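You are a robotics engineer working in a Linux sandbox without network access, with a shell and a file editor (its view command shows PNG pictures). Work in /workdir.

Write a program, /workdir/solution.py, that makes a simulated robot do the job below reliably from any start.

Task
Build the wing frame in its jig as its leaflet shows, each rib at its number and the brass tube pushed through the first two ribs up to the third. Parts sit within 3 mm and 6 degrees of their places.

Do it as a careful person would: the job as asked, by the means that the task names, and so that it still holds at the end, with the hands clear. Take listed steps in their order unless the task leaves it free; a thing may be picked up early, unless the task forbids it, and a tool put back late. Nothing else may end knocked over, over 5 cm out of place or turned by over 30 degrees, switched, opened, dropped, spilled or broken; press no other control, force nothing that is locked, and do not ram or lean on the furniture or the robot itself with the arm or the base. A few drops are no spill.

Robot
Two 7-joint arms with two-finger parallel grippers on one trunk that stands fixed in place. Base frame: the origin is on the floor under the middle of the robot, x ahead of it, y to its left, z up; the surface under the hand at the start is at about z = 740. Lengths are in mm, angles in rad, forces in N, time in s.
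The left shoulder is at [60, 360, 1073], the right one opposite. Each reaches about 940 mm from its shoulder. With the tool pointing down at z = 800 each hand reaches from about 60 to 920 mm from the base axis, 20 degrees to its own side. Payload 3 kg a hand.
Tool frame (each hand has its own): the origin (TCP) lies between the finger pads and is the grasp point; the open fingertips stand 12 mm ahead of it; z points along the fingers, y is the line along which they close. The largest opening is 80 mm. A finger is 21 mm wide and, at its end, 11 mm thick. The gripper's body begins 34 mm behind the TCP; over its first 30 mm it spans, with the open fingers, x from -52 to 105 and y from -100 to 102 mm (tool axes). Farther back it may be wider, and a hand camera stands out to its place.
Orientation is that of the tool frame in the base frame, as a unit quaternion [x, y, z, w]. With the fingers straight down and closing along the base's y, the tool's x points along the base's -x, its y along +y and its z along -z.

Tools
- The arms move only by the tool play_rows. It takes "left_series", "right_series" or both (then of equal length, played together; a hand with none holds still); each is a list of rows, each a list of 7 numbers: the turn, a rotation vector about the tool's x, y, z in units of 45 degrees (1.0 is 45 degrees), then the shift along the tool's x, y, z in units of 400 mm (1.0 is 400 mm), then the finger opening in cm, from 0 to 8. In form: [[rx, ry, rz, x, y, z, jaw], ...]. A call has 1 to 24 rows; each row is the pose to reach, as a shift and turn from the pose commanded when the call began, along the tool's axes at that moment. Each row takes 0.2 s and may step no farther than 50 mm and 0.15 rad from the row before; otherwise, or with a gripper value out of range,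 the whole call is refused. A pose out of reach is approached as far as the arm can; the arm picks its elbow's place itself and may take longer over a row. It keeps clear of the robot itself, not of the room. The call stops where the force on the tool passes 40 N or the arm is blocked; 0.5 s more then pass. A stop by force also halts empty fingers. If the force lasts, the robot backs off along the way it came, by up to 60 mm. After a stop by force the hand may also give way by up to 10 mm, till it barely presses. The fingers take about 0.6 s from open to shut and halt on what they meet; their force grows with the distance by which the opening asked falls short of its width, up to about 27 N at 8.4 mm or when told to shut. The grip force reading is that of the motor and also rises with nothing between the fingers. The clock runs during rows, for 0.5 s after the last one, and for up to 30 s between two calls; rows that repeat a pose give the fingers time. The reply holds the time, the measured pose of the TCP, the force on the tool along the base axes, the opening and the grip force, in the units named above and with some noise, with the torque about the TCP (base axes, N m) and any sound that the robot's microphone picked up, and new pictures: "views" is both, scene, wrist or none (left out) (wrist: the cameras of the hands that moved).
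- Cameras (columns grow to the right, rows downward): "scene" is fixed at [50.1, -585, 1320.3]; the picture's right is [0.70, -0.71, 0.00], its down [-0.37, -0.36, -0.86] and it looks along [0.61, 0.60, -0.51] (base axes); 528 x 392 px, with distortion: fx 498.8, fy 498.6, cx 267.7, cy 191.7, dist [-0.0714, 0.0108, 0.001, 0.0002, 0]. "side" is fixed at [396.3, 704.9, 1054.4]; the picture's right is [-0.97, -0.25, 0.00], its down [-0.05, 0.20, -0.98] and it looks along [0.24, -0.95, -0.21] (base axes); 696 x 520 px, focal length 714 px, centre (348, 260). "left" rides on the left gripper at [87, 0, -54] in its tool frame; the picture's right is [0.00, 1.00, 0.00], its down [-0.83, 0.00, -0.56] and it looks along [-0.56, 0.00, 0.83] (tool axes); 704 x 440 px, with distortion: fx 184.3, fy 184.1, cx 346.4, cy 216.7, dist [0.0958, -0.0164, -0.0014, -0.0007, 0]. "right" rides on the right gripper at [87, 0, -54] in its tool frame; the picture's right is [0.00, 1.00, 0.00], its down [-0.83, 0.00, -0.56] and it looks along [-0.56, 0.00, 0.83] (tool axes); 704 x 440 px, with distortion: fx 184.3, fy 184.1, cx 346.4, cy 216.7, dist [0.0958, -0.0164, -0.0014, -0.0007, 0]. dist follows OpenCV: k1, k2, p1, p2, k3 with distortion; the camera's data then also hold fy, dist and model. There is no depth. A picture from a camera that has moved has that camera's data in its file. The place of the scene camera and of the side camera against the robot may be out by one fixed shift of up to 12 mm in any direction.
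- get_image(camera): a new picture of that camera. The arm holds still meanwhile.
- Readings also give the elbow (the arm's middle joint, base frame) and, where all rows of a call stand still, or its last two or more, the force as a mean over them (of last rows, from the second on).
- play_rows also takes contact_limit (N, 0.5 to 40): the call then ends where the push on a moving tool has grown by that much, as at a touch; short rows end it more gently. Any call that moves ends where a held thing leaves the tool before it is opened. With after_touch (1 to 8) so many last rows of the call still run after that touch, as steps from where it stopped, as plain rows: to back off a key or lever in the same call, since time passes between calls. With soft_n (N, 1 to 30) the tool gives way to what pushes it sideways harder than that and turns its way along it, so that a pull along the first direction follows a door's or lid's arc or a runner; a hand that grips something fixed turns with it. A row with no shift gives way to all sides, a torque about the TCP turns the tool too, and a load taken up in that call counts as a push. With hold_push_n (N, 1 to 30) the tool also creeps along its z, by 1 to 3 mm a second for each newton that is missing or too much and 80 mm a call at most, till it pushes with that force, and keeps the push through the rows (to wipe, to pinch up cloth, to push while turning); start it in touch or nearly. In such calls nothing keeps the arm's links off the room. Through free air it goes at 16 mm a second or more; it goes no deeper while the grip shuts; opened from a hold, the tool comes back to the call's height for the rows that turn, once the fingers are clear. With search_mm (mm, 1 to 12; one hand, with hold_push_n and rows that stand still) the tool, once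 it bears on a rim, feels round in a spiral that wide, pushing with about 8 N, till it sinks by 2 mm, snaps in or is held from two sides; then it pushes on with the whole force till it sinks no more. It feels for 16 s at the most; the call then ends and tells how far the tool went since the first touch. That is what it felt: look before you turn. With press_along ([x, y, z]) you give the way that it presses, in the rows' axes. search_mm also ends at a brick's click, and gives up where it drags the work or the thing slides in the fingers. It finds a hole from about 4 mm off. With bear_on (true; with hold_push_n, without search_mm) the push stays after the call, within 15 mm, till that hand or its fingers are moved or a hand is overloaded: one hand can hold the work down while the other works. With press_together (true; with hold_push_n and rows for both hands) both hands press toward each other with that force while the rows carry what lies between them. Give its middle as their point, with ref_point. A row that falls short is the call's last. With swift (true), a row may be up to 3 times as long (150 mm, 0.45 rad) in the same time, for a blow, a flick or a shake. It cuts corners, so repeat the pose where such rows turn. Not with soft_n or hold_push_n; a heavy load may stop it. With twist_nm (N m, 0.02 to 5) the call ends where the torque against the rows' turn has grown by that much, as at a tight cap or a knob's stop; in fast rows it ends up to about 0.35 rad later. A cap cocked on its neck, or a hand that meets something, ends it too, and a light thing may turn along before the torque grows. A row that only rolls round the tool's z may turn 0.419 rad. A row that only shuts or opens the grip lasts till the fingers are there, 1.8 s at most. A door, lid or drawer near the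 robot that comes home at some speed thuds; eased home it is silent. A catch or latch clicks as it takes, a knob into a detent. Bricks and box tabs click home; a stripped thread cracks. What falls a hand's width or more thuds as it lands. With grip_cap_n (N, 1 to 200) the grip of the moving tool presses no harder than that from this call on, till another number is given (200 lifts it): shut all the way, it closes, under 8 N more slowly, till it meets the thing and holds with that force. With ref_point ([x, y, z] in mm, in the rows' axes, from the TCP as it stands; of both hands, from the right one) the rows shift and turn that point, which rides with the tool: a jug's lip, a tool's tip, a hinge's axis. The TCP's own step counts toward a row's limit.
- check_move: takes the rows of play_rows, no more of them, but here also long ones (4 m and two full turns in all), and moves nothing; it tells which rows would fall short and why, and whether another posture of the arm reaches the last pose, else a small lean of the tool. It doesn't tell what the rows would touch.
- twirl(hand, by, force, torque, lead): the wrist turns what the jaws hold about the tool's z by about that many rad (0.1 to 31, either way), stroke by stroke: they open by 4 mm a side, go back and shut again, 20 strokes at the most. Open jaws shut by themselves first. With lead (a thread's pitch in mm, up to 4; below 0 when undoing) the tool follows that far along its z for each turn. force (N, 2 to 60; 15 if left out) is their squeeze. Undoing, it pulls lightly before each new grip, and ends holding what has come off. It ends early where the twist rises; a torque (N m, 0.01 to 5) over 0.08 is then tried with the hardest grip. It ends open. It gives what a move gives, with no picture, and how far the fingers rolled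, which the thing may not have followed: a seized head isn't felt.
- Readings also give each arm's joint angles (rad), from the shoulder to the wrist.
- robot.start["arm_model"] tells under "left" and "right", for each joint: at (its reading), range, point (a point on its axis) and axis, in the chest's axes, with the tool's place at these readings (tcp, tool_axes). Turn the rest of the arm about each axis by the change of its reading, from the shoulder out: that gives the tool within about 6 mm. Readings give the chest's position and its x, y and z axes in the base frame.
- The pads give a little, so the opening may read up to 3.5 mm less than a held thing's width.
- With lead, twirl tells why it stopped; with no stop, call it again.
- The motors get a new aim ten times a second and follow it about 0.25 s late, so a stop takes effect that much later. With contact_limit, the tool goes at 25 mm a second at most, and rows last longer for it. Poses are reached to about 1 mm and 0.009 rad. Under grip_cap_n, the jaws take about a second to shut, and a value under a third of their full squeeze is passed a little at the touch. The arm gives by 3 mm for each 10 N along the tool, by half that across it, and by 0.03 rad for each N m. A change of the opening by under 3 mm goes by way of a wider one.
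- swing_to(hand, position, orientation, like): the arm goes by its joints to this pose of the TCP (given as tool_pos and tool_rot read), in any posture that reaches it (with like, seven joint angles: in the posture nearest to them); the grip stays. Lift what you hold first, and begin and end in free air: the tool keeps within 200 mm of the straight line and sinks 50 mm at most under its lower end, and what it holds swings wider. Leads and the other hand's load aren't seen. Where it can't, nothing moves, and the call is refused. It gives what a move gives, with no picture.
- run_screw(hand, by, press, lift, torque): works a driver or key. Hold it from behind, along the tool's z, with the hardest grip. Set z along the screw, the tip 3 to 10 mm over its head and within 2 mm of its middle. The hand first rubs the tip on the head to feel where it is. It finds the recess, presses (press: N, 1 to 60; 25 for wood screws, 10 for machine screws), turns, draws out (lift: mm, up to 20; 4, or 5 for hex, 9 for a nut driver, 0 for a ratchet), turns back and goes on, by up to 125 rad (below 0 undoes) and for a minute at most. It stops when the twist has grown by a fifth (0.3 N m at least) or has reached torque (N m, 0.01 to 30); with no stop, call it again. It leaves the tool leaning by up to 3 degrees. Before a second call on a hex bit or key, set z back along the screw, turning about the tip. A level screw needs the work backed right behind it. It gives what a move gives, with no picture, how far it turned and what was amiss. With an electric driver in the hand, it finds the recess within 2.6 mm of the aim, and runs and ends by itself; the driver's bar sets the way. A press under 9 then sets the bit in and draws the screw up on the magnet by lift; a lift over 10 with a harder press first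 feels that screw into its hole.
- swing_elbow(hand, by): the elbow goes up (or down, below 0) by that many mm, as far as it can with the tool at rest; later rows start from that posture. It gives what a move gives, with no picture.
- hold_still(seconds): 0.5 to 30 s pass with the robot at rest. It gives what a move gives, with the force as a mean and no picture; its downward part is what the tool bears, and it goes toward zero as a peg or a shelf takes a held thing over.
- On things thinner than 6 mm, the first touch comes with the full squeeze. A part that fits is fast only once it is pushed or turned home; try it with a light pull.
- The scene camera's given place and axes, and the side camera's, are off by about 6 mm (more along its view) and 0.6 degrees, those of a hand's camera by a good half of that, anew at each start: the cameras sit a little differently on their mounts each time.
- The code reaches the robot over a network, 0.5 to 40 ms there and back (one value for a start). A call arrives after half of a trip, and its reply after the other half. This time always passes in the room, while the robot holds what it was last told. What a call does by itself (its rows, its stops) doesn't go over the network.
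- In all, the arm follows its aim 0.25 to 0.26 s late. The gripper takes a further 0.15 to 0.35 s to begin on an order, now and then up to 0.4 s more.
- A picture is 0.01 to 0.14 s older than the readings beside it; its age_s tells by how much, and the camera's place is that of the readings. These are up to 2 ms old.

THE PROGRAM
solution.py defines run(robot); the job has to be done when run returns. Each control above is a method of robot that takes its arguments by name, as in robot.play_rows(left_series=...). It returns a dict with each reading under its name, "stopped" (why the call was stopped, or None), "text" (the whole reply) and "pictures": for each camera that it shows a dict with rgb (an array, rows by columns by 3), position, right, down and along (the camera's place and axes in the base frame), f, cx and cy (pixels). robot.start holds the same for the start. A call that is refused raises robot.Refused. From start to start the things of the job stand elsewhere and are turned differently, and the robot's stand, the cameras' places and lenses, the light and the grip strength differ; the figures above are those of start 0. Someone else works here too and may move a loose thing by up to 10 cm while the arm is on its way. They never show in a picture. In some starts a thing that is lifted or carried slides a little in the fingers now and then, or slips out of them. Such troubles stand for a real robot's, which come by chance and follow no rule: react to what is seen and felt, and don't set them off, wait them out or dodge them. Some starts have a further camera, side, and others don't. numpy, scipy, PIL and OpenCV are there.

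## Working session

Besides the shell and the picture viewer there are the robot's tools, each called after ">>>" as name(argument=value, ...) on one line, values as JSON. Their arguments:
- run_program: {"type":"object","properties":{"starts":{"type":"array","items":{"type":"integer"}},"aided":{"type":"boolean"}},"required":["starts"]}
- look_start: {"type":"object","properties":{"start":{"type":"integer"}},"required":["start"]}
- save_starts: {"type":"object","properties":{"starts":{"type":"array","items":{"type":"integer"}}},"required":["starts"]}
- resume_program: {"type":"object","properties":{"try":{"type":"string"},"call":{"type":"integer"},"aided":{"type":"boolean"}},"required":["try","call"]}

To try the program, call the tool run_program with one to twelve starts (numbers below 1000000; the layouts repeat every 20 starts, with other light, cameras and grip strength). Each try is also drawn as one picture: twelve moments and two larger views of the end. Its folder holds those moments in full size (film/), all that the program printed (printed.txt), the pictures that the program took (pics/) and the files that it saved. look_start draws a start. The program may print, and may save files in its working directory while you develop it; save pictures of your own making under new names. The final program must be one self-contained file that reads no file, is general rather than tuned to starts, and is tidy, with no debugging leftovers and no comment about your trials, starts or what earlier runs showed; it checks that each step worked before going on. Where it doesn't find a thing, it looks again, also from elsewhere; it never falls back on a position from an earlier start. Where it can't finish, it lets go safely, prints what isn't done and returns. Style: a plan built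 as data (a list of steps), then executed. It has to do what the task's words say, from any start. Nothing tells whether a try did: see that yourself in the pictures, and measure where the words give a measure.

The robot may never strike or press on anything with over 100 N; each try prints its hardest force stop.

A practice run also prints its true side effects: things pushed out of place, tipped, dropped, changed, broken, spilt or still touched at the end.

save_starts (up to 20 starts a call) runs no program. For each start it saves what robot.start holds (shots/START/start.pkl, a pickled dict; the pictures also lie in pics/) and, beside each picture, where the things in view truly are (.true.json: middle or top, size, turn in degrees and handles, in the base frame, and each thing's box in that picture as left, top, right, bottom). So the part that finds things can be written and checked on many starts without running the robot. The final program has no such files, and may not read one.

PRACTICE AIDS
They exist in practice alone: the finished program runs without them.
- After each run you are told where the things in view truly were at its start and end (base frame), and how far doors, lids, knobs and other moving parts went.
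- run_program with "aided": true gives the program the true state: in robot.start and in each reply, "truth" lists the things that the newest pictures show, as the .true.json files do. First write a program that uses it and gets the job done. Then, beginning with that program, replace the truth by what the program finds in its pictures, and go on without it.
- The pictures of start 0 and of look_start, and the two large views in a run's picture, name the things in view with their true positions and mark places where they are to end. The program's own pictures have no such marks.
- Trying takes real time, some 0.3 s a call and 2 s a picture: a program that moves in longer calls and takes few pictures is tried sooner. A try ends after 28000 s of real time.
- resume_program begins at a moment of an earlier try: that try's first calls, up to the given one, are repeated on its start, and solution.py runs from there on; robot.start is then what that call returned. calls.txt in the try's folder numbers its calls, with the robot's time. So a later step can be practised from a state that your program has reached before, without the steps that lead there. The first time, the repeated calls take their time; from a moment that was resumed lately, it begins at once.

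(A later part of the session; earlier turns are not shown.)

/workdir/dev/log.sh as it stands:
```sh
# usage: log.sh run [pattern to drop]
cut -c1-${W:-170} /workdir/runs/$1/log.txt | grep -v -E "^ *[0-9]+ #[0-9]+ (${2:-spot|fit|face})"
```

>>> run_program(starts=[205,207,211,212,220,221,223,226], aided=true)

```text
start 205: the program ran to its end; ended at 1619 s after 1030 calls; force stops 0; side effects: none; picture: runs/050_start205/film.png
truly, at the start (base frame, mm): wing jig middle [589.0, -120.0, 763.0], turned -90.0 degrees; first rib middle [618.0, 172.0, 762.0], turned -1.0 degrees; second rib middle [714.0, 168.0, 762.0], turned -1.0 degrees; third rib middle [554.0, 170.0, 762.0], turned -1.0 degrees; fourth rib middle [650.0, 166.0, 762.0], turned -1.0 degrees; fifth rib middle [522.0, 166.0, 762.0], turned -1.0 degrees; sixth rib middle [682.0, 161.0, 762.0], turned -1.0 degrees; seventh rib middle [586.0, 161.0, 762.0], turned -1.0 degrees; spruce spar middle [744.0, -133.0, 761.0], turned -88.0 degrees; spruce spar middle [767.0, -132.0, 761.0], turned -88.0 degrees; balsa leading edge middle [790.0, -132.0, 763.0], turned -88.0 degrees; balsa trailing edge middle [817.0, -130.0, 761.0], turned -88.0 degrees; brass joiner tube middle [721.0, -134.0, 762.0], turned -88.0 degrees; balsa tip block middle [788.0, 216.0, 750.0], turned -2.0 degrees; rib holder middle [618.0, 157.0, 749.0], turned -1.0 degrees; yellow flight battery middle [605.0, -420.0, 752.0], turned -86.0 degrees
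truly, at the end (base frame, mm): wing jig middle [589.0, -120.0, 763.0], turned -90.0 degrees; first rib middle [585.0, 40.0, 777.0], turned -90.0 degrees; second rib middle [583.0, -4.0, 777.0], turned -90.0 degrees; third rib middle [581.0, -48.0, 777.0], turned -90.0 degrees; fourth rib middle [650.0, 166.0, 762.0], turned -1.0 degrees; fifth rib middle [522.0, 166.0, 762.0], turned -1.0 degrees; sixth rib middle [681.0, 161.0, 762.0], turned -2.0 degrees; seventh rib middle [586.0, 161.0, 762.0], turned -1.0 degrees; spruce spar middle [736.0, -134.0, 761.0], turned -88.0 degrees; spruce spar middle [555.0, -104.0, 770.0], turned -90.0 degrees; balsa leading edge middle [521.0, -103.0, 772.0], turned -87.0 degrees; balsa trailing edge middle [640.0, -104.0, 770.0], turned -98.0 degrees; brass joiner tube middle [721.0, -134.0, 762.0], turned -88.0 degrees; balsa tip block middle [575.0, -266.0, 777.0], turned -90.0 degrees; green outer wing middle [530.0, -563.0, 763.0], turned -90.0 degrees; brown mailer right lid wing middle [585.0, 540.0, 741.0], turned to 0.0 degrees (shut 90.0, open 0.0)
truly, parts that move: brown mailer right lid wing turns from 90 (shut) to 0 (open) degrees: 0 at the start, 0 to 0 on the way, 0 at the end; brown mailer lid turns from 90 (shut) to 0 (open) degrees: -0 at the start, -0 to -0 on the way, -0 at the end
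RESULT set the tip block on its pins True
RESULT lay the lower spar True
RESULT lay the leading edge True
RESULT lay the trailing edge True
RESULT stand rib 1 at its number True
stand rib 2 at its number: the rib 2 was not found
RESULT stand rib 2 at its number True
stand rib 3 at its number: the rib 3 was not found
stand rib 3 at its number: the rib 3 does not go into its place
RESULT stand rib 3 at its number True

start 207: the program ran to its end; ended at 1714 s after 1016 calls; force stops 0; side effects: none; picture: runs/050_start207/film.png
truly, at the start (base frame, mm): wing jig middle [589.0, -170.0, 763.0], turned -90.0 degrees; first rib middle [608.0, 145.0, 762.0], turned -18.0 degrees; second rib middle [699.0, 114.0, 762.0], turned -18.0 degrees; third rib middle [546.0, 160.0, 762.0], turned -18.0 degrees; fourth rib middle [637.0, 129.0, 762.0], turned -18.0 degrees; fifth rib middle [514.0, 166.0, 762.0], turned -18.0 degrees; sixth rib middle [666.0, 116.0, 762.0], turned -18.0 degrees; seventh rib middle [574.0, 143.0, 762.0], turned -18.0 degrees; spruce spar middle [741.0, -180.0, 761.0], turned -88.0 degrees; spruce spar middle [764.0, -179.0, 761.0], turned -88.0 degrees; balsa leading edge middle [787.0, -178.0, 763.0], turned -88.0 degrees; balsa trailing edge middle [814.0, -177.0, 761.0], turned -88.0 degrees; brass joiner tube middle [718.0, -181.0, 762.0], turned -88.0 degrees; balsa tip block middle [765.0, 101.0, 750.0], turned 9.0 degrees; brass nose weight middle [530.0, -470.0, 752.0], turned -90.0 degrees; rib holder middle [604.0, 130.0, 749.0], turned -18.0 degrees
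truly, at the end (base frame, mm): wing jig middle [589.0, -170.0, 763.0], turned -90.0 degrees; first rib middle [585.0, -10.0, 777.0], turned -90.0 degrees; second rib middle [582.0, -53.0, 777.0], turned -90.0 degrees; third rib middle [580.0, -98.0, 777.0], turned -90.0 degrees; fourth rib middle [640.0, 128.0, 762.0], turned -18.0 degrees; fifth rib middle [518.0, 166.0, 762.0], turned -18.0 degrees; sixth rib middle [670.0, 115.0, 762.0], turned -18.0 degrees; seventh rib middle [578.0, 142.0, 762.0], turned -18.0 degrees; spruce spar middle [731.0, -181.0, 761.0], turned -88.0 degrees; spruce spar middle [555.0, -153.0, 770.0], turned -90.0 degrees; balsa leading edge middle [520.0, -152.0, 772.0], turned -87.0 degrees; balsa trailing edge middle [640.0, -155.0, 770.0], turned -98.0 degrees; brass joiner tube middle [717.0, -181.0, 762.0], turned -88.0 degrees; balsa tip block middle [575.0, -315.0, 777.0], turned -91.0 degrees; blue canopy middle [659.0, -545.0, 751.0], turned -90.0 degrees; green outer wing middle [530.0, -613.0, 763.0], turned -90.0 degrees
truly, parts that move: brown mailer lid turns from 90 (shut) to 0 (open) degrees: -0 at the start, -0 to -0 on the way, -0 at the end; brown mailer tuck flap turns from 90 (shut) to 0 (open) degrees: -0 at the start, -0 to -0 on the way, -0 at the end
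RESULT set the tip block on its pins True
RESULT lay the lower spar True
RESULT lay the leading edge True
RESULT lay the trailing edge True
RESULT stand rib 1 at its number True
stand rib 2 at its number: the rib 2 was not found
stand rib 2 at its number: the hands find no way to turn the rib 2
stand rib 2 at its number: the hands find no way to turn the rib 2
RESULT stand rib 2 at its number True
stand rib 3 at its number: the rib 3 was not found
RESULT stand rib 3 at its number True

start 211: the program ran to its end; ended at 1343 s after 822 calls; force stops 0; side effects: none; picture: runs/050_start211/film.png
truly, at the start (base frame, mm): wing jig middle [589.0, -220.0, 763.0], turned -90.0 degrees; first rib middle [603.0, 102.0, 762.0], turned -21.0 degrees; second rib middle [692.0, 66.0, 762.0], turned -21.0 degrees; third rib middle [542.0, 122.0, 762.0], turned -21.0 degrees; fourth rib middle [631.0, 85.0, 762.0], turned -21.0 degrees; fifth rib middle [511.0, 130.0, 762.0], turned -21.0 degrees; sixth rib middle [660.0, 70.0, 762.0], turned -21.0 degrees; seventh rib middle [569.0, 103.0, 762.0], turned -21.0 degrees; spruce spar middle [736.0, -217.0, 761.0], turned -89.0 degrees; spruce spar middle [759.0, -216.0, 761.0], turned -89.0 degrees; balsa leading edge middle [782.0, -216.0, 763.0], turned -89.0 degrees; balsa trailing edge middle [809.0, -216.0, 761.0], turned -89.0 degrees; brass joiner tube middle [713.0, -217.0, 762.0], turned -89.0 degrees; balsa tip block middle [769.0, 108.0, 750.0], turned -17.0 degrees; rib holder middle [598.0, 88.0, 749.0], turned -21.0 degrees; red spares carton middle [635.0, 313.0, 748.0], turned -95.0 degrees
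truly, at the end (base frame, mm): wing jig middle [589.0, -220.0, 763.0], turned -90.0 degrees; first rib middle [585.0, -60.0, 777.0], turned -90.0 degrees; second rib middle [582.0, -103.0, 777.0], turned -90.0 degrees; third rib middle [581.0, -147.0, 777.0], turned -90.0 degrees; fourth rib middle [631.0, 85.0, 762.0], turned -21.0 degrees; fifth rib middle [511.0, 129.0, 762.0], turned -21.0 degrees; sixth rib middle [659.0, 70.0, 762.0], turned -21.0 degrees; seventh rib middle [569.0, 103.0, 762.0], turned -21.0 degrees; spruce spar middle [728.0, -217.0, 761.0], turned -90.0 degrees; spruce spar middle [555.0, -203.0, 770.0], turned -90.0 degrees; balsa leading edge middle [521.0, -202.0, 772.0], turned -87.0 degrees; balsa trailing edge middle [640.0, -205.0, 770.0], turned -98.0 degrees; brass joiner tube middle [713.0, -217.0, 762.0], turned -89.0 degrees; balsa tip block middle [576.0, -365.0, 777.0], turned -91.0 degrees; yellow flight battery middle [605.0, -520.0, 752.0], turned -86.0 degrees; brown mailer lid middle [584.0, 543.0, 741.0], turned to -0.0 degrees (shut 90.0, open 0.0)
truly, parts that move: brown mailer lid turns from 90 (shut) to 0 (open) degrees: -0 at the start, -0 to -0 on the way, -0 at the end; brown mailer tuck flap turns from 90 (shut) to 0 (open) degrees: -0 at the start, -0 to -0 on the way, -0 at the end
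RESULT set the tip block on its pins True
RESULT lay the lower spar True
RESULT lay the leading edge True
RESULT lay the trailing edge True
RESULT stand rib 1 at its number True
stand rib 2 at its number: the rib 2 was not found
RESULT stand rib 2 at its number True
stand rib 3 at its number: the rib 3 was not found
RESULT stand rib 3 at its number True

start 212: the program ran to its end; ended at 1470 s after 907 calls; force stops 0; side effects: none; picture: runs/050_start212/film.png
truly, at the start (base frame, mm): wing jig middle [639.0, -220.0, 763.0], turned -90.0 degrees; first rib middle [673.0, 95.0, 762.0], turned -16.0 degrees; second rib middle [765.0, 67.0, 762.0], turned -16.0 degrees; third rib middle [611.0, 109.0, 762.0], turned -16.0 degrees; fourth rib middle [703.0, 81.0, 762.0], turned -16.0 degrees; fifth rib middle [579.0, 114.0, 762.0], turned -16.0 degrees; sixth rib middle [732.0, 68.0, 762.0], turned -16.0 degrees; seventh rib middle [639.0, 92.0, 762.0], turned -16.0 degrees; spruce spar middle [788.0, -203.0, 761.0], turned -92.0 degrees; spruce spar middle [811.0, -203.0, 761.0], turned -92.0 degrees; balsa leading edge middle [834.0, -204.0, 763.0], turned -92.0 degrees; balsa trailing edge middle [861.0, -205.0, 761.0], turned -92.0 degrees; brass joiner tube middle [765.0, -202.0, 762.0], turned -92.0 degrees; balsa tip block middle [852.0, 85.0, 750.0], turned -3.0 degrees; blue spares carton middle [610.0, 317.0, 748.0], turned -84.0 degrees; red spares carton middle [685.0, 313.0, 748.0], turned -95.0 degrees
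truly, at the end (base frame, mm): wing jig middle [639.0, -220.0, 763.0], turned -90.0 degrees; first rib middle [635.0, -60.0, 777.0], turned -90.0 degrees; second rib middle [633.0, -104.0, 777.0], turned -90.0 degrees; third rib middle [631.0, -148.0, 777.0], turned -90.0 degrees; fourth rib middle [702.0, 81.0, 762.0], turned -16.0 degrees; fifth rib middle [578.0, 114.0, 762.0], turned -16.0 degrees; sixth rib middle [732.0, 68.0, 762.0], turned -16.0 degrees; seventh rib middle [639.0, 92.0, 762.0], turned -16.0 degrees; spruce spar middle [779.0, -202.0, 761.0], turned -92.0 degrees; spruce spar middle [605.0, -203.0, 770.0], turned -90.0 degrees; balsa leading edge middle [570.0, -202.0, 772.0], turned -87.0 degrees; balsa trailing edge middle [690.0, -205.0, 770.0], turned -98.0 degrees; brass joiner tube middle [765.0, -202.0, 762.0], turned -92.0 degrees; balsa tip block middle [626.0, -366.0, 777.0], turned -91.0 degrees; brass nose weight middle [580.0, -520.0, 752.0], turned -90.0 degrees; yellow flight battery middle [655.0, -520.0, 752.0], turned -86.0 degrees
truly, parts that move: brown mailer lid turns from 90 (shut) to 0 (open) degrees: -0 at the start, -0 to -0 on the way, -0 at the end; brown mailer back wall turns from 90 (shut) to 0 (open) degrees: -0 at the start, -0 to -0 on the way, -0 at the end
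RESULT set the tip block on its pins True
RESULT lay the lower spar True
RESULT lay the leading edge True
RESULT lay the trailing edge True
RESULT stand rib 1 at its number True
stand rib 2 at its number: the rib 2 was not found
RESULT stand rib 2 at its number True
stand rib 3 at its number: the rib 3 was not found
RESULT stand rib 3 at its number True

start 220: the program ran to its end; ended at 1308 s after 827 calls; force stops 0; side effects: none; picture: runs/050_start220/film.png
truly, at the start (base frame, mm): wing jig middle [575.0, -191.0, 763.0], turned -83.0 degrees; first rib middle [638.0, 95.0, 762.0], turned -6.0 degrees; second rib middle [733.0, 83.0, 762.0], turned -6.0 degrees; third rib middle [574.0, 97.0, 762.0], turned -6.0 degrees; fourth rib middle [669.0, 86.0, 762.0], turned -6.0 degrees; fifth rib middle [542.0, 96.0, 762.0], turned -6.0 degrees; sixth rib middle [701.0, 78.0, 762.0], turned -6.0 degrees; seventh rib middle [605.0, 86.0, 762.0], turned -6.0 degrees; spruce spar middle [750.0, -170.0, 761.0], turned -90.0 degrees; spruce spar middle [773.0, -170.0, 761.0], turned -90.0 degrees; balsa leading edge middle [796.0, -170.0, 763.0], turned -90.0 degrees; balsa trailing edge middle [823.0, -170.0, 761.0], turned -90.0 degrees; brass joiner tube middle [727.0, -170.0, 762.0], turned -90.0 degrees; balsa tip block middle [796.0, 156.0, 750.0], turned 8.0 degrees; rib holder middle [637.0, 80.0, 749.0], turned -6.0 degrees; yellow flight battery middle [605.0, -470.0, 752.0], turned -86.0 degrees
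truly, at the end (base frame, mm): wing jig middle [575.0, -191.0, 763.0], turned -83.0 degrees; first rib middle [551.0, -33.0, 777.0], turned -83.0 degrees; second rib middle [555.0, -77.0, 777.0], turned -83.0 degrees; third rib middle [558.0, -120.0, 777.0], turned -83.0 degrees; fourth rib middle [670.0, 86.0, 762.0], turned -6.0 degrees; fifth rib middle [543.0, 96.0, 762.0], turned -6.0 degrees; sixth rib middle [702.0, 79.0, 762.0], turned -5.0 degrees; seventh rib middle [606.0, 86.0, 762.0], turned -5.0 degrees; spruce spar middle [742.0, -170.0, 761.0], turned -90.0 degrees; spruce spar middle [539.0, -178.0, 770.0], turned -83.0 degrees; balsa leading edge middle [505.0, -182.0, 772.0], turned -80.0 degrees; balsa trailing edge middle [624.0, -170.0, 770.0], turned -91.0 degrees; brass joiner tube middle [727.0, -170.0, 762.0], turned -90.0 degrees; balsa tip block middle [579.0, -337.0, 777.0], turned -85.0 degrees; green outer wing middle [530.0, -613.0, 763.0], turned -90.0 degrees; blue canopy middle [659.0, -545.0, 751.0], turned -90.0 degrees
truly, parts that move: brown mailer lid turns from 90 (shut) to 0 (open) degrees: -0 at the start, -0 to -0 on the way, -0 at the end; brown mailer tuck flap turns from 90 (shut) to 0 (open) degrees: -0 at the start, -0 to -0 on the way, -0 at the end
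RESULT set the tip block on its pins True
RESULT lay the lower spar True
RESULT lay the leading edge True
RESULT lay the trailing edge True
RESULT stand rib 1 at its number True
stand rib 2 at its number: the rib 2 was not found
RESULT stand rib 2 at its number True
stand rib 3 at its number: the rib 3 was not found
RESULT stand rib 3 at its number True

start 221: the program ran to its end; ended at 1078 s after 673 calls; force stops 0; side effects: none; picture: runs/050_start221/film.png
truly, at the start (base frame, mm): wing jig middle [639.0, -70.0, 763.0], turned -90.0 degrees; first rib middle [638.0, 231.0, 762.0], turned -8.0 degrees; second rib middle [733.0, 216.0, 762.0], turned -8.0 degrees; third rib middle [574.0, 236.0, 762.0], turned -8.0 degrees; fourth rib middle [669.0, 221.0, 762.0], turned -8.0 degrees; fifth rib middle [542.0, 237.0, 762.0], turned -8.0 degrees; sixth rib middle [700.0, 212.0, 762.0], turned -8.0 degrees; seventh rib middle [605.0, 224.0, 762.0], turned -8.0 degrees; spruce spar middle [800.0, -70.0, 761.0], turned -90.0 degrees; spruce spar middle [823.0, -70.0, 761.0], turned -90.0 degrees; balsa leading edge middle [846.0, -70.0, 763.0], turned -90.0 degrees; balsa trailing edge middle [873.0, -70.0, 761.0], turned -90.0 degrees; brass joiner tube middle [755.0, -15.0, 744.0], turned 91.0 degrees; balsa tip block middle [823.0, 250.0, 750.0], turned 17.0 degrees; rib holder middle [636.0, 216.0, 749.0], turned -8.0 degrees; blue spares carton middle [610.0, 468.0, 748.0], turned -84.0 degrees
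truly, at the end (base frame, mm): wing jig middle [639.0, -70.0, 763.0], turned -90.0 degrees; first rib middle [634.0, 90.0, 777.0], turned -90.0 degrees; second rib middle [633.0, 47.0, 777.0], turned -90.0 degrees; third rib middle [631.0, 3.0, 777.0], turned -90.0 degrees; fourth rib middle [667.0, 221.0, 762.0], turned -8.0 degrees; fifth rib middle [540.0, 237.0, 762.0], turned -8.0 degrees; sixth rib middle [698.0, 212.0, 762.0], turned -8.0 degrees; seventh rib middle [603.0, 224.0, 762.0], turned -8.0 degrees; spruce spar middle [791.0, -70.0, 761.0], turned -90.0 degrees; spruce spar middle [605.0, -53.0, 770.0], turned -90.0 degrees; balsa leading edge middle [571.0, -52.0, 772.0], turned -87.0 degrees; balsa trailing edge middle [690.0, -55.0, 770.0], turned -98.0 degrees; brass joiner tube middle [755.0, -15.0, 744.0], turned 91.0 degrees; balsa tip block middle [625.0, -215.0, 777.0], turned -91.0 degrees; green outer wing middle [580.0, -513.0, 763.0], turned -90.0 degrees; green wing's holder middle [580.0, -525.0, 749.0], turned -90.0 degrees
truly, parts that move: brown mailer right lid wing turns from 90 (shut) to 0 (open) degrees: 0 at the start, 0 to 0 on the way, 0 at the end; brown mailer right back ear turns from 90 (shut) to 0 (open) degrees: 0 at the start, 0 to 0 on the way, 0 at the end
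RESULT set the tip block on its pins True
RESULT lay the lower spar True
RESULT lay the leading edge True
RESULT lay the trailing edge True
RESULT stand rib 1 at its number True
stand rib 2 at its number: the rib 2 was not found
RESULT stand rib 2 at its number True
stand rib 3 at its number: the rib 3 was not found
RESULT stand rib 3 at its number True

start 223: the program ran to its end; ended at 1099 s after 662 calls; force stops 0; side effects: none; picture: runs/050_start223/film.png
truly, at the start (base frame, mm): wing jig middle [639.0, -120.0, 763.0], turned -90.0 degrees; first rib middle [646.0, 199.0, 762.0], turned -10.0 degrees; second rib middle [740.0, 180.0, 762.0], turned -10.0 degrees; third rib middle [582.0, 206.0, 762.0], turned -10.0 degrees; fourth rib middle [676.0, 187.0, 762.0], turned -10.0 degrees; fifth rib middle [550.0, 208.0, 762.0], turned -10.0 degrees; sixth rib middle [707.0, 177.0, 762.0], turned -10.0 degrees; seventh rib middle [612.0, 193.0, 762.0], turned -10.0 degrees; spruce spar middle [785.0, -108.0, 761.0], turned -90.0 degrees; spruce spar middle [808.0, -108.0, 761.0], turned -90.0 degrees; balsa leading edge middle [831.0, -109.0, 763.0], turned -90.0 degrees; balsa trailing edge middle [858.0, -109.0, 761.0], turned -90.0 degrees; brass joiner tube middle [762.0, -108.0, 762.0], turned -90.0 degrees; balsa tip block middle [809.0, 211.0, 750.0], turned 21.0 degrees; rib holder middle [643.0, 184.0, 749.0], turned -10.0 degrees; brass nose weight middle [580.0, -420.0, 752.0], turned -90.0 degrees
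truly, at the end (base frame, mm): wing jig middle [639.0, -120.0, 763.0], turned -90.0 degrees; first rib middle [635.0, 41.0, 777.0], turned -90.0 degrees; second rib middle [633.0, -4.0, 777.0], turned -90.0 degrees; third rib middle [631.0, -48.0, 777.0], turned -90.0 degrees; fourth rib middle [676.0, 187.0, 762.0], turned -10.0 degrees; fifth rib middle [550.0, 208.0, 762.0], turned -10.0 degrees; sixth rib middle [707.0, 177.0, 762.0], turned -10.0 degrees; seventh rib middle [612.0, 193.0, 762.0], turned -10.0 degrees; spruce spar middle [777.0, -108.0, 761.0], turned -90.0 degrees; spruce spar middle [605.0, -103.0, 770.0], turned -90.0 degrees; balsa leading edge middle [571.0, -102.0, 772.0], turned -87.0 degrees; balsa trailing edge middle [690.0, -105.0, 770.0], turned -98.0 degrees; brass joiner tube middle [762.0, -108.0, 762.0], turned -90.0 degrees; balsa tip block middle [626.0, -265.0, 777.0], turned -91.0 degrees; green outer wing middle [580.0, -563.0, 763.0], turned -90.0 degrees; green wing's holder middle [580.0, -575.0, 749.0], turned -90.0 degrees
truly, parts that move: brown mailer right lid wing turns from 90 (shut) to 0 (open) degrees: 0 at the start, 0 to 0 on the way, 0 at the end; brown mailer right back ear turns from 90 (shut) to 0 (open) degrees: 0 at the start, 0 to 0 on the way, 0 at the end
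RESULT set the tip block on its pins True
RESULT lay the lower spar True
RESULT lay the leading edge True
RESULT lay the trailing edge True
RESULT stand rib 1 at its number True
stand rib 2 at its number: the rib 2 was not found
RESULT stand rib 2 at its number True
stand rib 3 at its number: the rib 3 was not found
RESULT stand rib 3 at its number True

start 226: the program ran to its end; ended at 1603 s after 1060 calls; force stops 0; side effects: none; picture: runs/050_start226/film.png
truly, at the start (base frame, mm): wing jig middle [539.0, -70.0, 763.0], turned -90.0 degrees; first rib middle [549.0, 253.0, 762.0], turned 1.0 degrees; second rib middle [645.0, 252.0, 762.0], turned 1.0 degrees; third rib middle [485.0, 247.0, 762.0], turned 1.0 degrees; fourth rib middle [581.0, 247.0, 762.0], turned 1.0 degrees; fifth rib middle [453.0, 243.0, 762.0], turned 1.0 degrees; sixth rib middle [613.0, 244.0, 762.0], turned 1.0 degrees; seventh rib middle [517.0, 240.0, 762.0], turned 1.0 degrees; spruce spar middle [691.0, -52.0, 761.0], turned -92.0 degrees; spruce spar middle [714.0, -53.0, 761.0], turned -92.0 degrees; balsa leading edge middle [737.0, -54.0, 763.0], turned -92.0 degrees; balsa trailing edge middle [764.0, -55.0, 761.0], turned -92.0 degrees; brass joiner tube middle [668.0, -51.0, 762.0], turned -92.0 degrees; balsa tip block middle [720.0, 199.0, 750.0], turned -17.0 degrees; rib holder middle [550.0, 238.0, 749.0], turned 1.0 degrees; red spares carton middle [585.0, 463.0, 748.0], turned -95.0 degrees
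truly, at the end (base frame, mm): wing jig middle [539.0, -70.0, 763.0], turned -90.0 degrees; first rib middle [535.0, 90.0, 777.0], turned -90.0 degrees; second rib middle [532.0, 46.0, 777.0], turned -90.0 degrees; third rib middle [531.0, 2.0, 777.0], turned -90.0 degrees; fourth rib middle [582.0, 247.0, 762.0], turned 1.0 degrees; fifth rib middle [454.0, 243.0, 762.0], turned 1.0 degrees; sixth rib middle [614.0, 244.0, 762.0], turned 1.0 degrees; seventh rib middle [518.0, 240.0, 762.0], turned 1.0 degrees; spruce spar middle [683.0, -51.0, 761.0], turned -92.0 degrees; spruce spar middle [505.0, -53.0, 770.0], turned -90.0 degrees; balsa leading edge middle [471.0, -52.0, 772.0], turned -87.0 degrees; balsa trailing edge middle [590.0, -55.0, 770.0], turned -98.0 degrees; brass joiner tube middle [668.0, -51.0, 762.0], turned -92.0 degrees; balsa tip block middle [526.0, -216.0, 777.0], turned -91.0 degrees; grey motor pod middle [704.0, -505.0, 775.0], turned -90.0 degrees; blue fin middle [709.0, -585.0, 782.0], turned -90.0 degrees
truly, parts that move: brown mailer right lid wing turns from 90 (shut) to 0 (open) degrees: 0 at the start, 0 to 0 on the way, 0 at the end
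RESULT set the tip block on its pins True
RESULT lay the lower spar True
RESULT lay the leading edge True
RESULT lay the trailing edge True
RESULT stand rib 1 at its number True
stand rib 2 at its number: the rib 2 was not found
stand rib 2 at its number: the right hand stopped in row 1 (right hand): the held thing left the tool; the commanded pose is now the measured one
standing clear: the right hand stopped in row 1 (right hand): the held thing left the tool; the commanded pose is now the measured one
RESULT stand rib 2 at its number True
stand rib 3 at its number: the rib 3 was not found
RESULT stand rib 3 at its number True
```

```bash
cd /workdir; W=220 sh dev/log.sh 050_start226 'STEP|SETBACK|DROPPED|stopped|SOUND|grip|found|T-moved|drag|rake|RESULT' | sed -n 1,120p | awk '/stand rib 2/{f=1} f' | head -70
```

```text
(no output)
```

```bash
cd /workdir; cat src/d_hand.py
```

```text
# ---------------------------------------------------------------- the hands

DOWN = pose(y=180)
CAMERA = np.array([87.0, 0.0, -54.0])
WIDE = 80.0
UP = np.array([0.0, 0.0, 1.0])
# Where a part is passed from one hand to the other.
EXCHANGE = np.array([520.0, 0.0, 960.0])


def tool_pose(place, yaw=0.0, lean=0.0, roll=0.0):
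    """Fingers down. At yaw 0 the camera is on the robot's side; lean points the fingers away from it."""
    return pose(place, z=yaw, y=-lean, x=roll) @ DOWN


def camera_pose(place, yaw=0.0, lean=0.0, roll=0.0):
    """The tool's pose that puts its camera at the place."""
    return tool_pose(place, yaw, lean, roll) @ pose(-CAMERA)


class Hand:
    """One arm with its gripper and camera."""

    def __init__(self, robot, side):
        self.robot, self.side = robot, side
        self.sign = 1 if side == "left" else -1
        self.shoulder = np.array([60.0, 360.0 * self.sign, 1073.0])
        self.rest = tool_pose((600, 560 * self.sign, 1000))
        self.offer = tool_pose(EXCHANGE, -35 * self.sign, 0, -45 * self.sign)
        self.mount_error = np.eye(4)
        # What it holds, that part's pose in the tool's frame, and its pose where it was picked up.
        self.load = self.hold = self.origin = None
        self.read(robot.start)
        self.aim, self.jaw, self.first_joints = self.tool, WIDE, self.joints

    def read(self, reply):
        self.tool = pose(reply[f"{self.side}_tool_pos"])
        self.tool[:3, :3] = Rotation.from_quat(reply[f"{self.side}_tool_rot"]).as_matrix()
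        self.gap, self.joints = reply[f"{self.side}_finger_gap"], list(reply[f"{self.side}_joint angles"])
        self.force = np.array(reply.get(f"{self.side}_mean force", reply[f"{self.side}_ft_force"]), float)
        if self.load:
            self.load.pose = self.tool @ self.hold

    def look(self):
        return View(self, self.robot.get_image(camera=self.side)["pictures"][self.side])

    def bearing(self, place):
        """The direction from the shoulder to the place."""
        return np.degrees(np.arctan2(*(place - self.shoulder)[1::-1]))

    def yaw(self, tool):
        """The tool's yaw, counted within the wrist's travel, and how far that is from the travel's middle."""
        axes = tool @ DOWN
        yaw = np.degrees(np.arctan2(axes[1, 0] - axes[0, 1], axes[0, 0] + axes[1, 1]))
        middle = self.bearing(tool[:3, 3]) - 45 * self.sign
        off = (yaw - middle + 180) % 360 - 180
        return middle + off, abs(off)

    def spare_reach(self, tool):
        """How many mm the arm has to spare at this pose; below 0 it is out of reach."""
        out = apply(tool, (0, 0, -207)) - self.shoulder
        along = out @ tool[:3, 2]
        stretch = np.hypot(np.linalg.norm(out - along * tool[:3, 2]) - 88, along)
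        return min(713 - stretch, stretch - 260, 4 * (148 - self.yaw(tool)[1]))

    def path(self, start, end, step=40.0, ease=True):
        """Poses for rows from start to end, turning the way that the wrist allows."""
        yaws = self.yaw(start)[0], self.yaw(end)[0]
        tilts = [pose(z=-yaw) @ moved(tool, -tool[:3, 3]) for yaw, tool in zip(yaws, (start, end))]
        turn = np.radians(abs(yaws[1] - yaws[0])) + np.linalg.norm(untwist(inverse(tilts[0]) @ tilts[1])[3:])
        shift = end[:3, 3] - start[:3, 3]
        rows = max(np.linalg.norm(shift) / step, turn / min(0.13, step / 150))
        count = int(max(1.5 * rows, np.sqrt(20 * rows)) if ease else rows) + 1
        shares = np.arange(1, count + 1) / count
        shares = shares ** 2 * (3 - 2 * shares) if ease else shares
        return [pose(start[:3, 3] + shift * share, z=np.interp(share, (0, 1), yaws)) @ between(*tilts, share)
                for share in shares]

    def rows(self, tools):
        steps = [untwist(inverse(self.aim) @ tool) for tool in tools]
        return {f"{self.side}_series": [[*map(float, step[3:] / (np.pi / 4)), *map(float, step[:3] / 400), self.jaw / 10]
                                        for step in steps]}

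    def can_go(self, *stops):
        """Asks the robot whether the arm would get through these poses."""
        legs = [self.path(start, end, ease=False) for start, end in zip((self.aim, *stops), stops)]
        tools = [tool for leg in legs for tool in leg[::-(len(leg) * len(legs) // 24 + 1)][::-1]]
        reply = self.robot.check_move(**self.rows(tools))
        note("can_go", self.side, reply["text"])
        return f"{self.side} hand would fall short" not in reply

    def play(self, tools, jaw=None, **options):
        """Runs through the poses, one to a row; tells whether a touch stopped it."""
        self.jaw = self.jaw if jaw is None else float(np.clip(jaw, 0, WIDE))
        for first in range(0, len(tools), 24):
            batch = tools[first:first + 24]
            reply = self.robot.play_rows(**self.rows(batch), **options)
            self.read(reply)
            stopped, miss = reply["stopped"], untwist(inverse(batch[-1]) @ self.tool)
            if stopped and "left the tool" in stopped and self.load:
                self.load.forget()
                self.load.tumbled, self.load = True, None
            elif stopped and "contact_limit" in options:
                start, way = self.aim[:3, 3], (batch[-1] - self.aim)[:3, 3]
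                self.aim = between(self.aim, batch[-1], (self.tool[:3, 3] - start) @ way / max(way @ way, 1e-6))
                return True
            if stopped or "hold_push_n" not in options and max(np.linalg.norm(miss[:3]) / 12, np.linalg.norm(miss[3:]) / 0.08) > 1:
                self.aim = self.tool
                note("SHORT", batch[-1], self.tool, self.spare_reach(batch[-1]), reply["text"].split("\n")[0], reply[f"{self.side}_joint angles"])
                raise Setback(f"the {self.side} hand {stopped}") if stopped else OutOfReach(f"the {self.side} hand fell short")
            self.aim = batch[-1]
        return False

    def go(self, *stops, jaw=None, step=40.0):
        tools = [self.aim]
        for stop in stops:
            if not np.allclose(stop, tools[-1], atol=1e-3):
                tools += self.path(tools[-1], stop, step)
        self.play(tools[1:] + tools[-1:], jaw)
        # Rows count from the robot's own aim, which the readings show only roughly.
        self.aim = between(self.aim, self.tool, 0.3)

    def unwind(self):
        """Swings the arm back to its first posture if its shoulder has wound round, which would shorten its reach."""
        if abs(self.joints[0] - self.first_joints[0]) > 1.8:
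            note("UNWIND", self.joints)
            with contextlib.suppress(self.robot.Refused):
                self.read(self.robot.swing_to(hand=self.side, position=self.aim[:3, 3].tolist(), like=self.first_joints,
                                              orientation=Rotation.from_matrix(self.aim[:3, :3]).as_quat().tolist()))
                self.aim = self.tool
            note("UNWOUND", self.joints, self.tool)

    def settle_on(self, goal, tolerance=0.35):
        """Corrects the pose until the readings show it at the goal."""
        self.go(goal, step=12.0)
        for _ in range(10):
            miss = untwist(inverse(goal) @ self.tool)
            if np.hypot(*miss[:2]) < tolerance and abs(miss[2]) < 2 * tolerance and np.abs(miss[3:]).max() < tolerance / 100:
                break
            self.aim = between(self.aim, self.tool, 0.5)
            self.play([goal])

    def feel(self, goal, limit=2.0, step=0.8):
        """Moves slowly toward the goal; tells whether it touched something on the way."""
        return self.play(self.path(self.aim, goal, step, ease=False), contact_limit=limit)

    def work_up_to(self, goal, limit, step):
        """Feels its way to the goal, and goes on after a touch while it gains ground; tells whether it got there."""
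        left = np.inf
        for _ in range(5):
            if not self.feel(goal, limit, step):
                return True
            left, before = np.linalg.norm((goal - self.tool)[:3, 3]), left
            note("touch", left, self.force)
            if left > before - 0.6:
                break
        return False

    def bear(self, tools, way, force, **options):
        """Runs through the poses while creeping along the way to keep up that force."""
        self.play(tools, hold_push_n=force, press_along=[*map(float, way @ self.aim[:3, :3])], **options)
        self.aim = self.tool

    def press(self, way, force, far, enough=np.inf):
        """Creeps along the way, giving to the sides, till that force holds it up; tells whether it did so soon enough.

        It also ends as soon as it feels a resistance of more than enough.
        """
        start = self.tool
        while (self.tool - start)[:3, 3] @ way < far:
            before = self.tool
            self.bear([self.aim] * 4, way, force, soft_n=1)
            note("press", (self.tool - start)[:3, 3], self.force)
            if np.linalg.norm((self.tool - before)[:3, 3]) < 0.25 or -self.force @ way > enough:
                return True
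        return False

    def drag(self, shift):
        """Moves level by the shift while bearing down lightly; ends early where the fingers sink."""
        start = self.tool
        for stop in self.path(start, moved(start, shift), 9.0, ease=False):
            sunk = (self.tool - start)[2, 3]
            note("drag", (self.tool - start)[:3, 3], self.force)
            if sunk < -2.5:
                break
            self.bear(self.path(self.aim, moved(stop, sunk * UP), 1.5, ease=False), -UP, 3.0)

    def set_jaw(self, opening, **options):
        self.play([self.aim] * 3, opening, **options)
        if self.gap < self.jaw - 1:
            note("SLOW JAW", self.gap, self.jaw)
            self.play([self.aim] * 3)
```

```bash
cd /workdir; cat dev/log.sh; ls runs/050_start226; grep -n -E 'STEP|SETBACK|DROPPED|stopped|SOUND|found|T-moved|RESULT' runs/050_start226/log.txt | cut -c1-230 | tail -50
```

```text
# usage: log.sh run [pattern to drop]
cut -c1-${W:-170} /workdir/runs/$1/log.txt | grep -v -E "^ *[0-9]+ #[0-9]+ (${2:-spot|fit|face})"
calls.txt
film
film.png
hunt_579.pkl
hunt_764.pkl
hunt_902.pkl
log.txt
pics
printed.txt
solution.py
state_101.pkl
state_1030.pkl
state_144.pkl
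state_180.pkl
state_259.pkl
state_295.pkl
state_397.pkl
state_431.pkl
state_468.pkl
state_47.pkl
state_542.pkl
state_715.pkl
state_75.pkl
state_798.pkl
state_853.pkl
176: 863 #326 T-moved upper spar (691.00 -52.00 761.00 -92.00 0.00) (683.00 -51.00 761.00 -92.00 0.00)
190: 938 #360 T-moved trailing edge (764.00 -55.00 761.00 -92.00 0.00) (721.00 -53.00 761.00 -93.00 0.00)
212:1052 #424 T-moved leading edge (471.00 -55.00 772.00 -88.00 0.00) (471.00 -52.00 772.00 -87.00 0.00)
213:1052 #424 T-moved trailing edge (593.00 -49.00 805.00 -98.00 3.00) (590.00 -55.00 770.00 -98.00 0.00)
216:1065 #431 RESULT lay the trailing edge True
218:1065 #431 STEP stand rib 1 at its number 0
240:1198 #506 T-moved rib 1 (537.00 89.00 808.00 -90.00 0.00) (535.00 90.00 777.00 -90.00 0.00)
243:1202 #508 RESULT stand rib 1 at its number True
250:1249 #542 DROPPED rib 2 [576.95 138.87 816.18 | -0.21 0.10 49.39]
252:1249 #542 STEP stand rib 2 at its number 0
253:1249 #542 SETBACK the rib 2 was not found 
255:1261 #548 T-moved rib 2 (645.00 252.00 762.00 1.00 0.00) (600.00 136.00 742.00 -70.00 90.00)
271:1311 #569 found upper spar 0.98 [683.66 -51.78 758.78 | 0.00 0.00 87.65]
275:1311 #569 found rib 3 0.93 [485.19 220.39 751.90 | -0.00 0.00 91.00]
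279:1311 #569 found rib 4 0.83 [580.72 222.71 752.04 | 0.00 0.00 91.03]
283:1312 #569 found rib 5 0.95 [453.42 219.82 751.74 | 0.00 0.00 91.06]
287:1312 #569 found rib 6 0.85 [612.74 223.11 751.96 | 0.00 0.00 90.96]
291:1312 #569 found rib 7 0.90 [517.11 221.13 751.92 | -0.00 -0.00 91.09]
299:1314 #569 found tube 0.96 [668.66 -51.13 761.51 | -0.00 -0.05 87.62]
324:1371 #579 STEP stand rib 2 at its number 1
334:1469 #605 T-moved rib 2 (600.00 136.00 742.00 -70.00 90.00) (631.00 142.00 742.00 -11.00 90.00)
374:1706 #731 stopped stopped in row 1 (right hand): the held thing left the tool; the commanded pose is now the measured one
376:1706 #731 SETBACK the right hand stopped in row 1 (right hand): the held thing left the tool; the commanded pose is now the measured one 
377:1708 #732 stopped stopped in row 1 (right hand): the held thing left the tool; the commanded pose is now the measured one
379:1713 #735 T-moved rib 2 (529.00 46.00 792.00 -90.00 24.00) (533.00 46.00 777.00 -90.00 0.00)
380:1713 #735 T-moved black thumb nut (670.00 -375.00 745.00 -90.00 0.00) (720.00 -435.00 745.00 -90.00 0.00)
396:1750 #753 found upper spar 0.96 [683.71 -51.57 758.56 | 0.00 0.01 87.63]
400:1751 #753 found rib 3 0.96 [485.80 220.47 751.87 | 0.00 0.00 90.80]
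404:1751 #753 found rib 4 0.93 [581.25 222.59 751.97 | -0.00 0.00 90.89]
408:1751 #753 found rib 5 0.97 [454.09 219.80 751.73 | 0.00 0.00 90.72]
412:1752 #753 found rib 6 0.88 [613.03 223.23 751.90 | -0.00 0.00 91.06]
416:1752 #753 found rib 7 0.94 [517.50 221.08 751.74 | -0.00 0.00 90.85]
424:1755 #753 found tube 0.93 [668.41 -50.85 761.95 | 0.01 0.85 87.69]
448:1800 #764 STEP stand rib 2 at its number 2
465:1881 #815 T-moved rib 2 (533.00 45.00 810.00 -90.00 0.00) (532.00 46.00 777.00 -90.00 0.00)
468:1885 #817 RESULT stand rib 2 at its number True
475:1926 #853 DROPPED rib 3 [493.76 96.83 815.17 | -0.04 -0.11 42.09]
477:1926 #853 STEP stand rib 3 at its number 0
478:1926 #853 SETBACK the rib 3 was not found 
480:1935 #859 T-moved rib 3 (485.00 247.00 762.00 1.00 0.00) (477.00 173.00 742.00 -45.00 90.00)
496:1977 #880 found upper spar 0.97 [684.00 -51.69 758.43 | 0.00 0.01 87.63]
500:1977 #880 found rib 4 0.85 [581.42 222.91 752.14 | -0.00 0.00 91.11]
504:1978 #880 found rib 5 0.91 [454.00 220.14 751.94 | -0.00 0.00 91.28]
508:1978 #880 found rib 6 0.76 [613.96 223.39 752.00 | -0.00 -0.00 91.19]
512:1978 #880 found rib 7 0.85 [517.70 221.48 752.07 | 0.00 0.00 91.06]
520:1979 #880 found tube 0.96 [668.87 -51.65 761.65 | 0.01 -0.90 87.84]
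545:2044 #902 STEP stand rib 3 at its number 1
554:2104 #929 T-moved rib 3 (477.00 173.00 742.00 -45.00 90.00) (468.00 158.00 742.00 -19.00 90.00)
599:2273 #1055 T-moved rib 3 (530.00 1.00 820.00 -90.00 8.00) (531.00 2.00 777.00 -90.00 0.00)
602:2276 #1057 RESULT stand rib 3 at its number True
```

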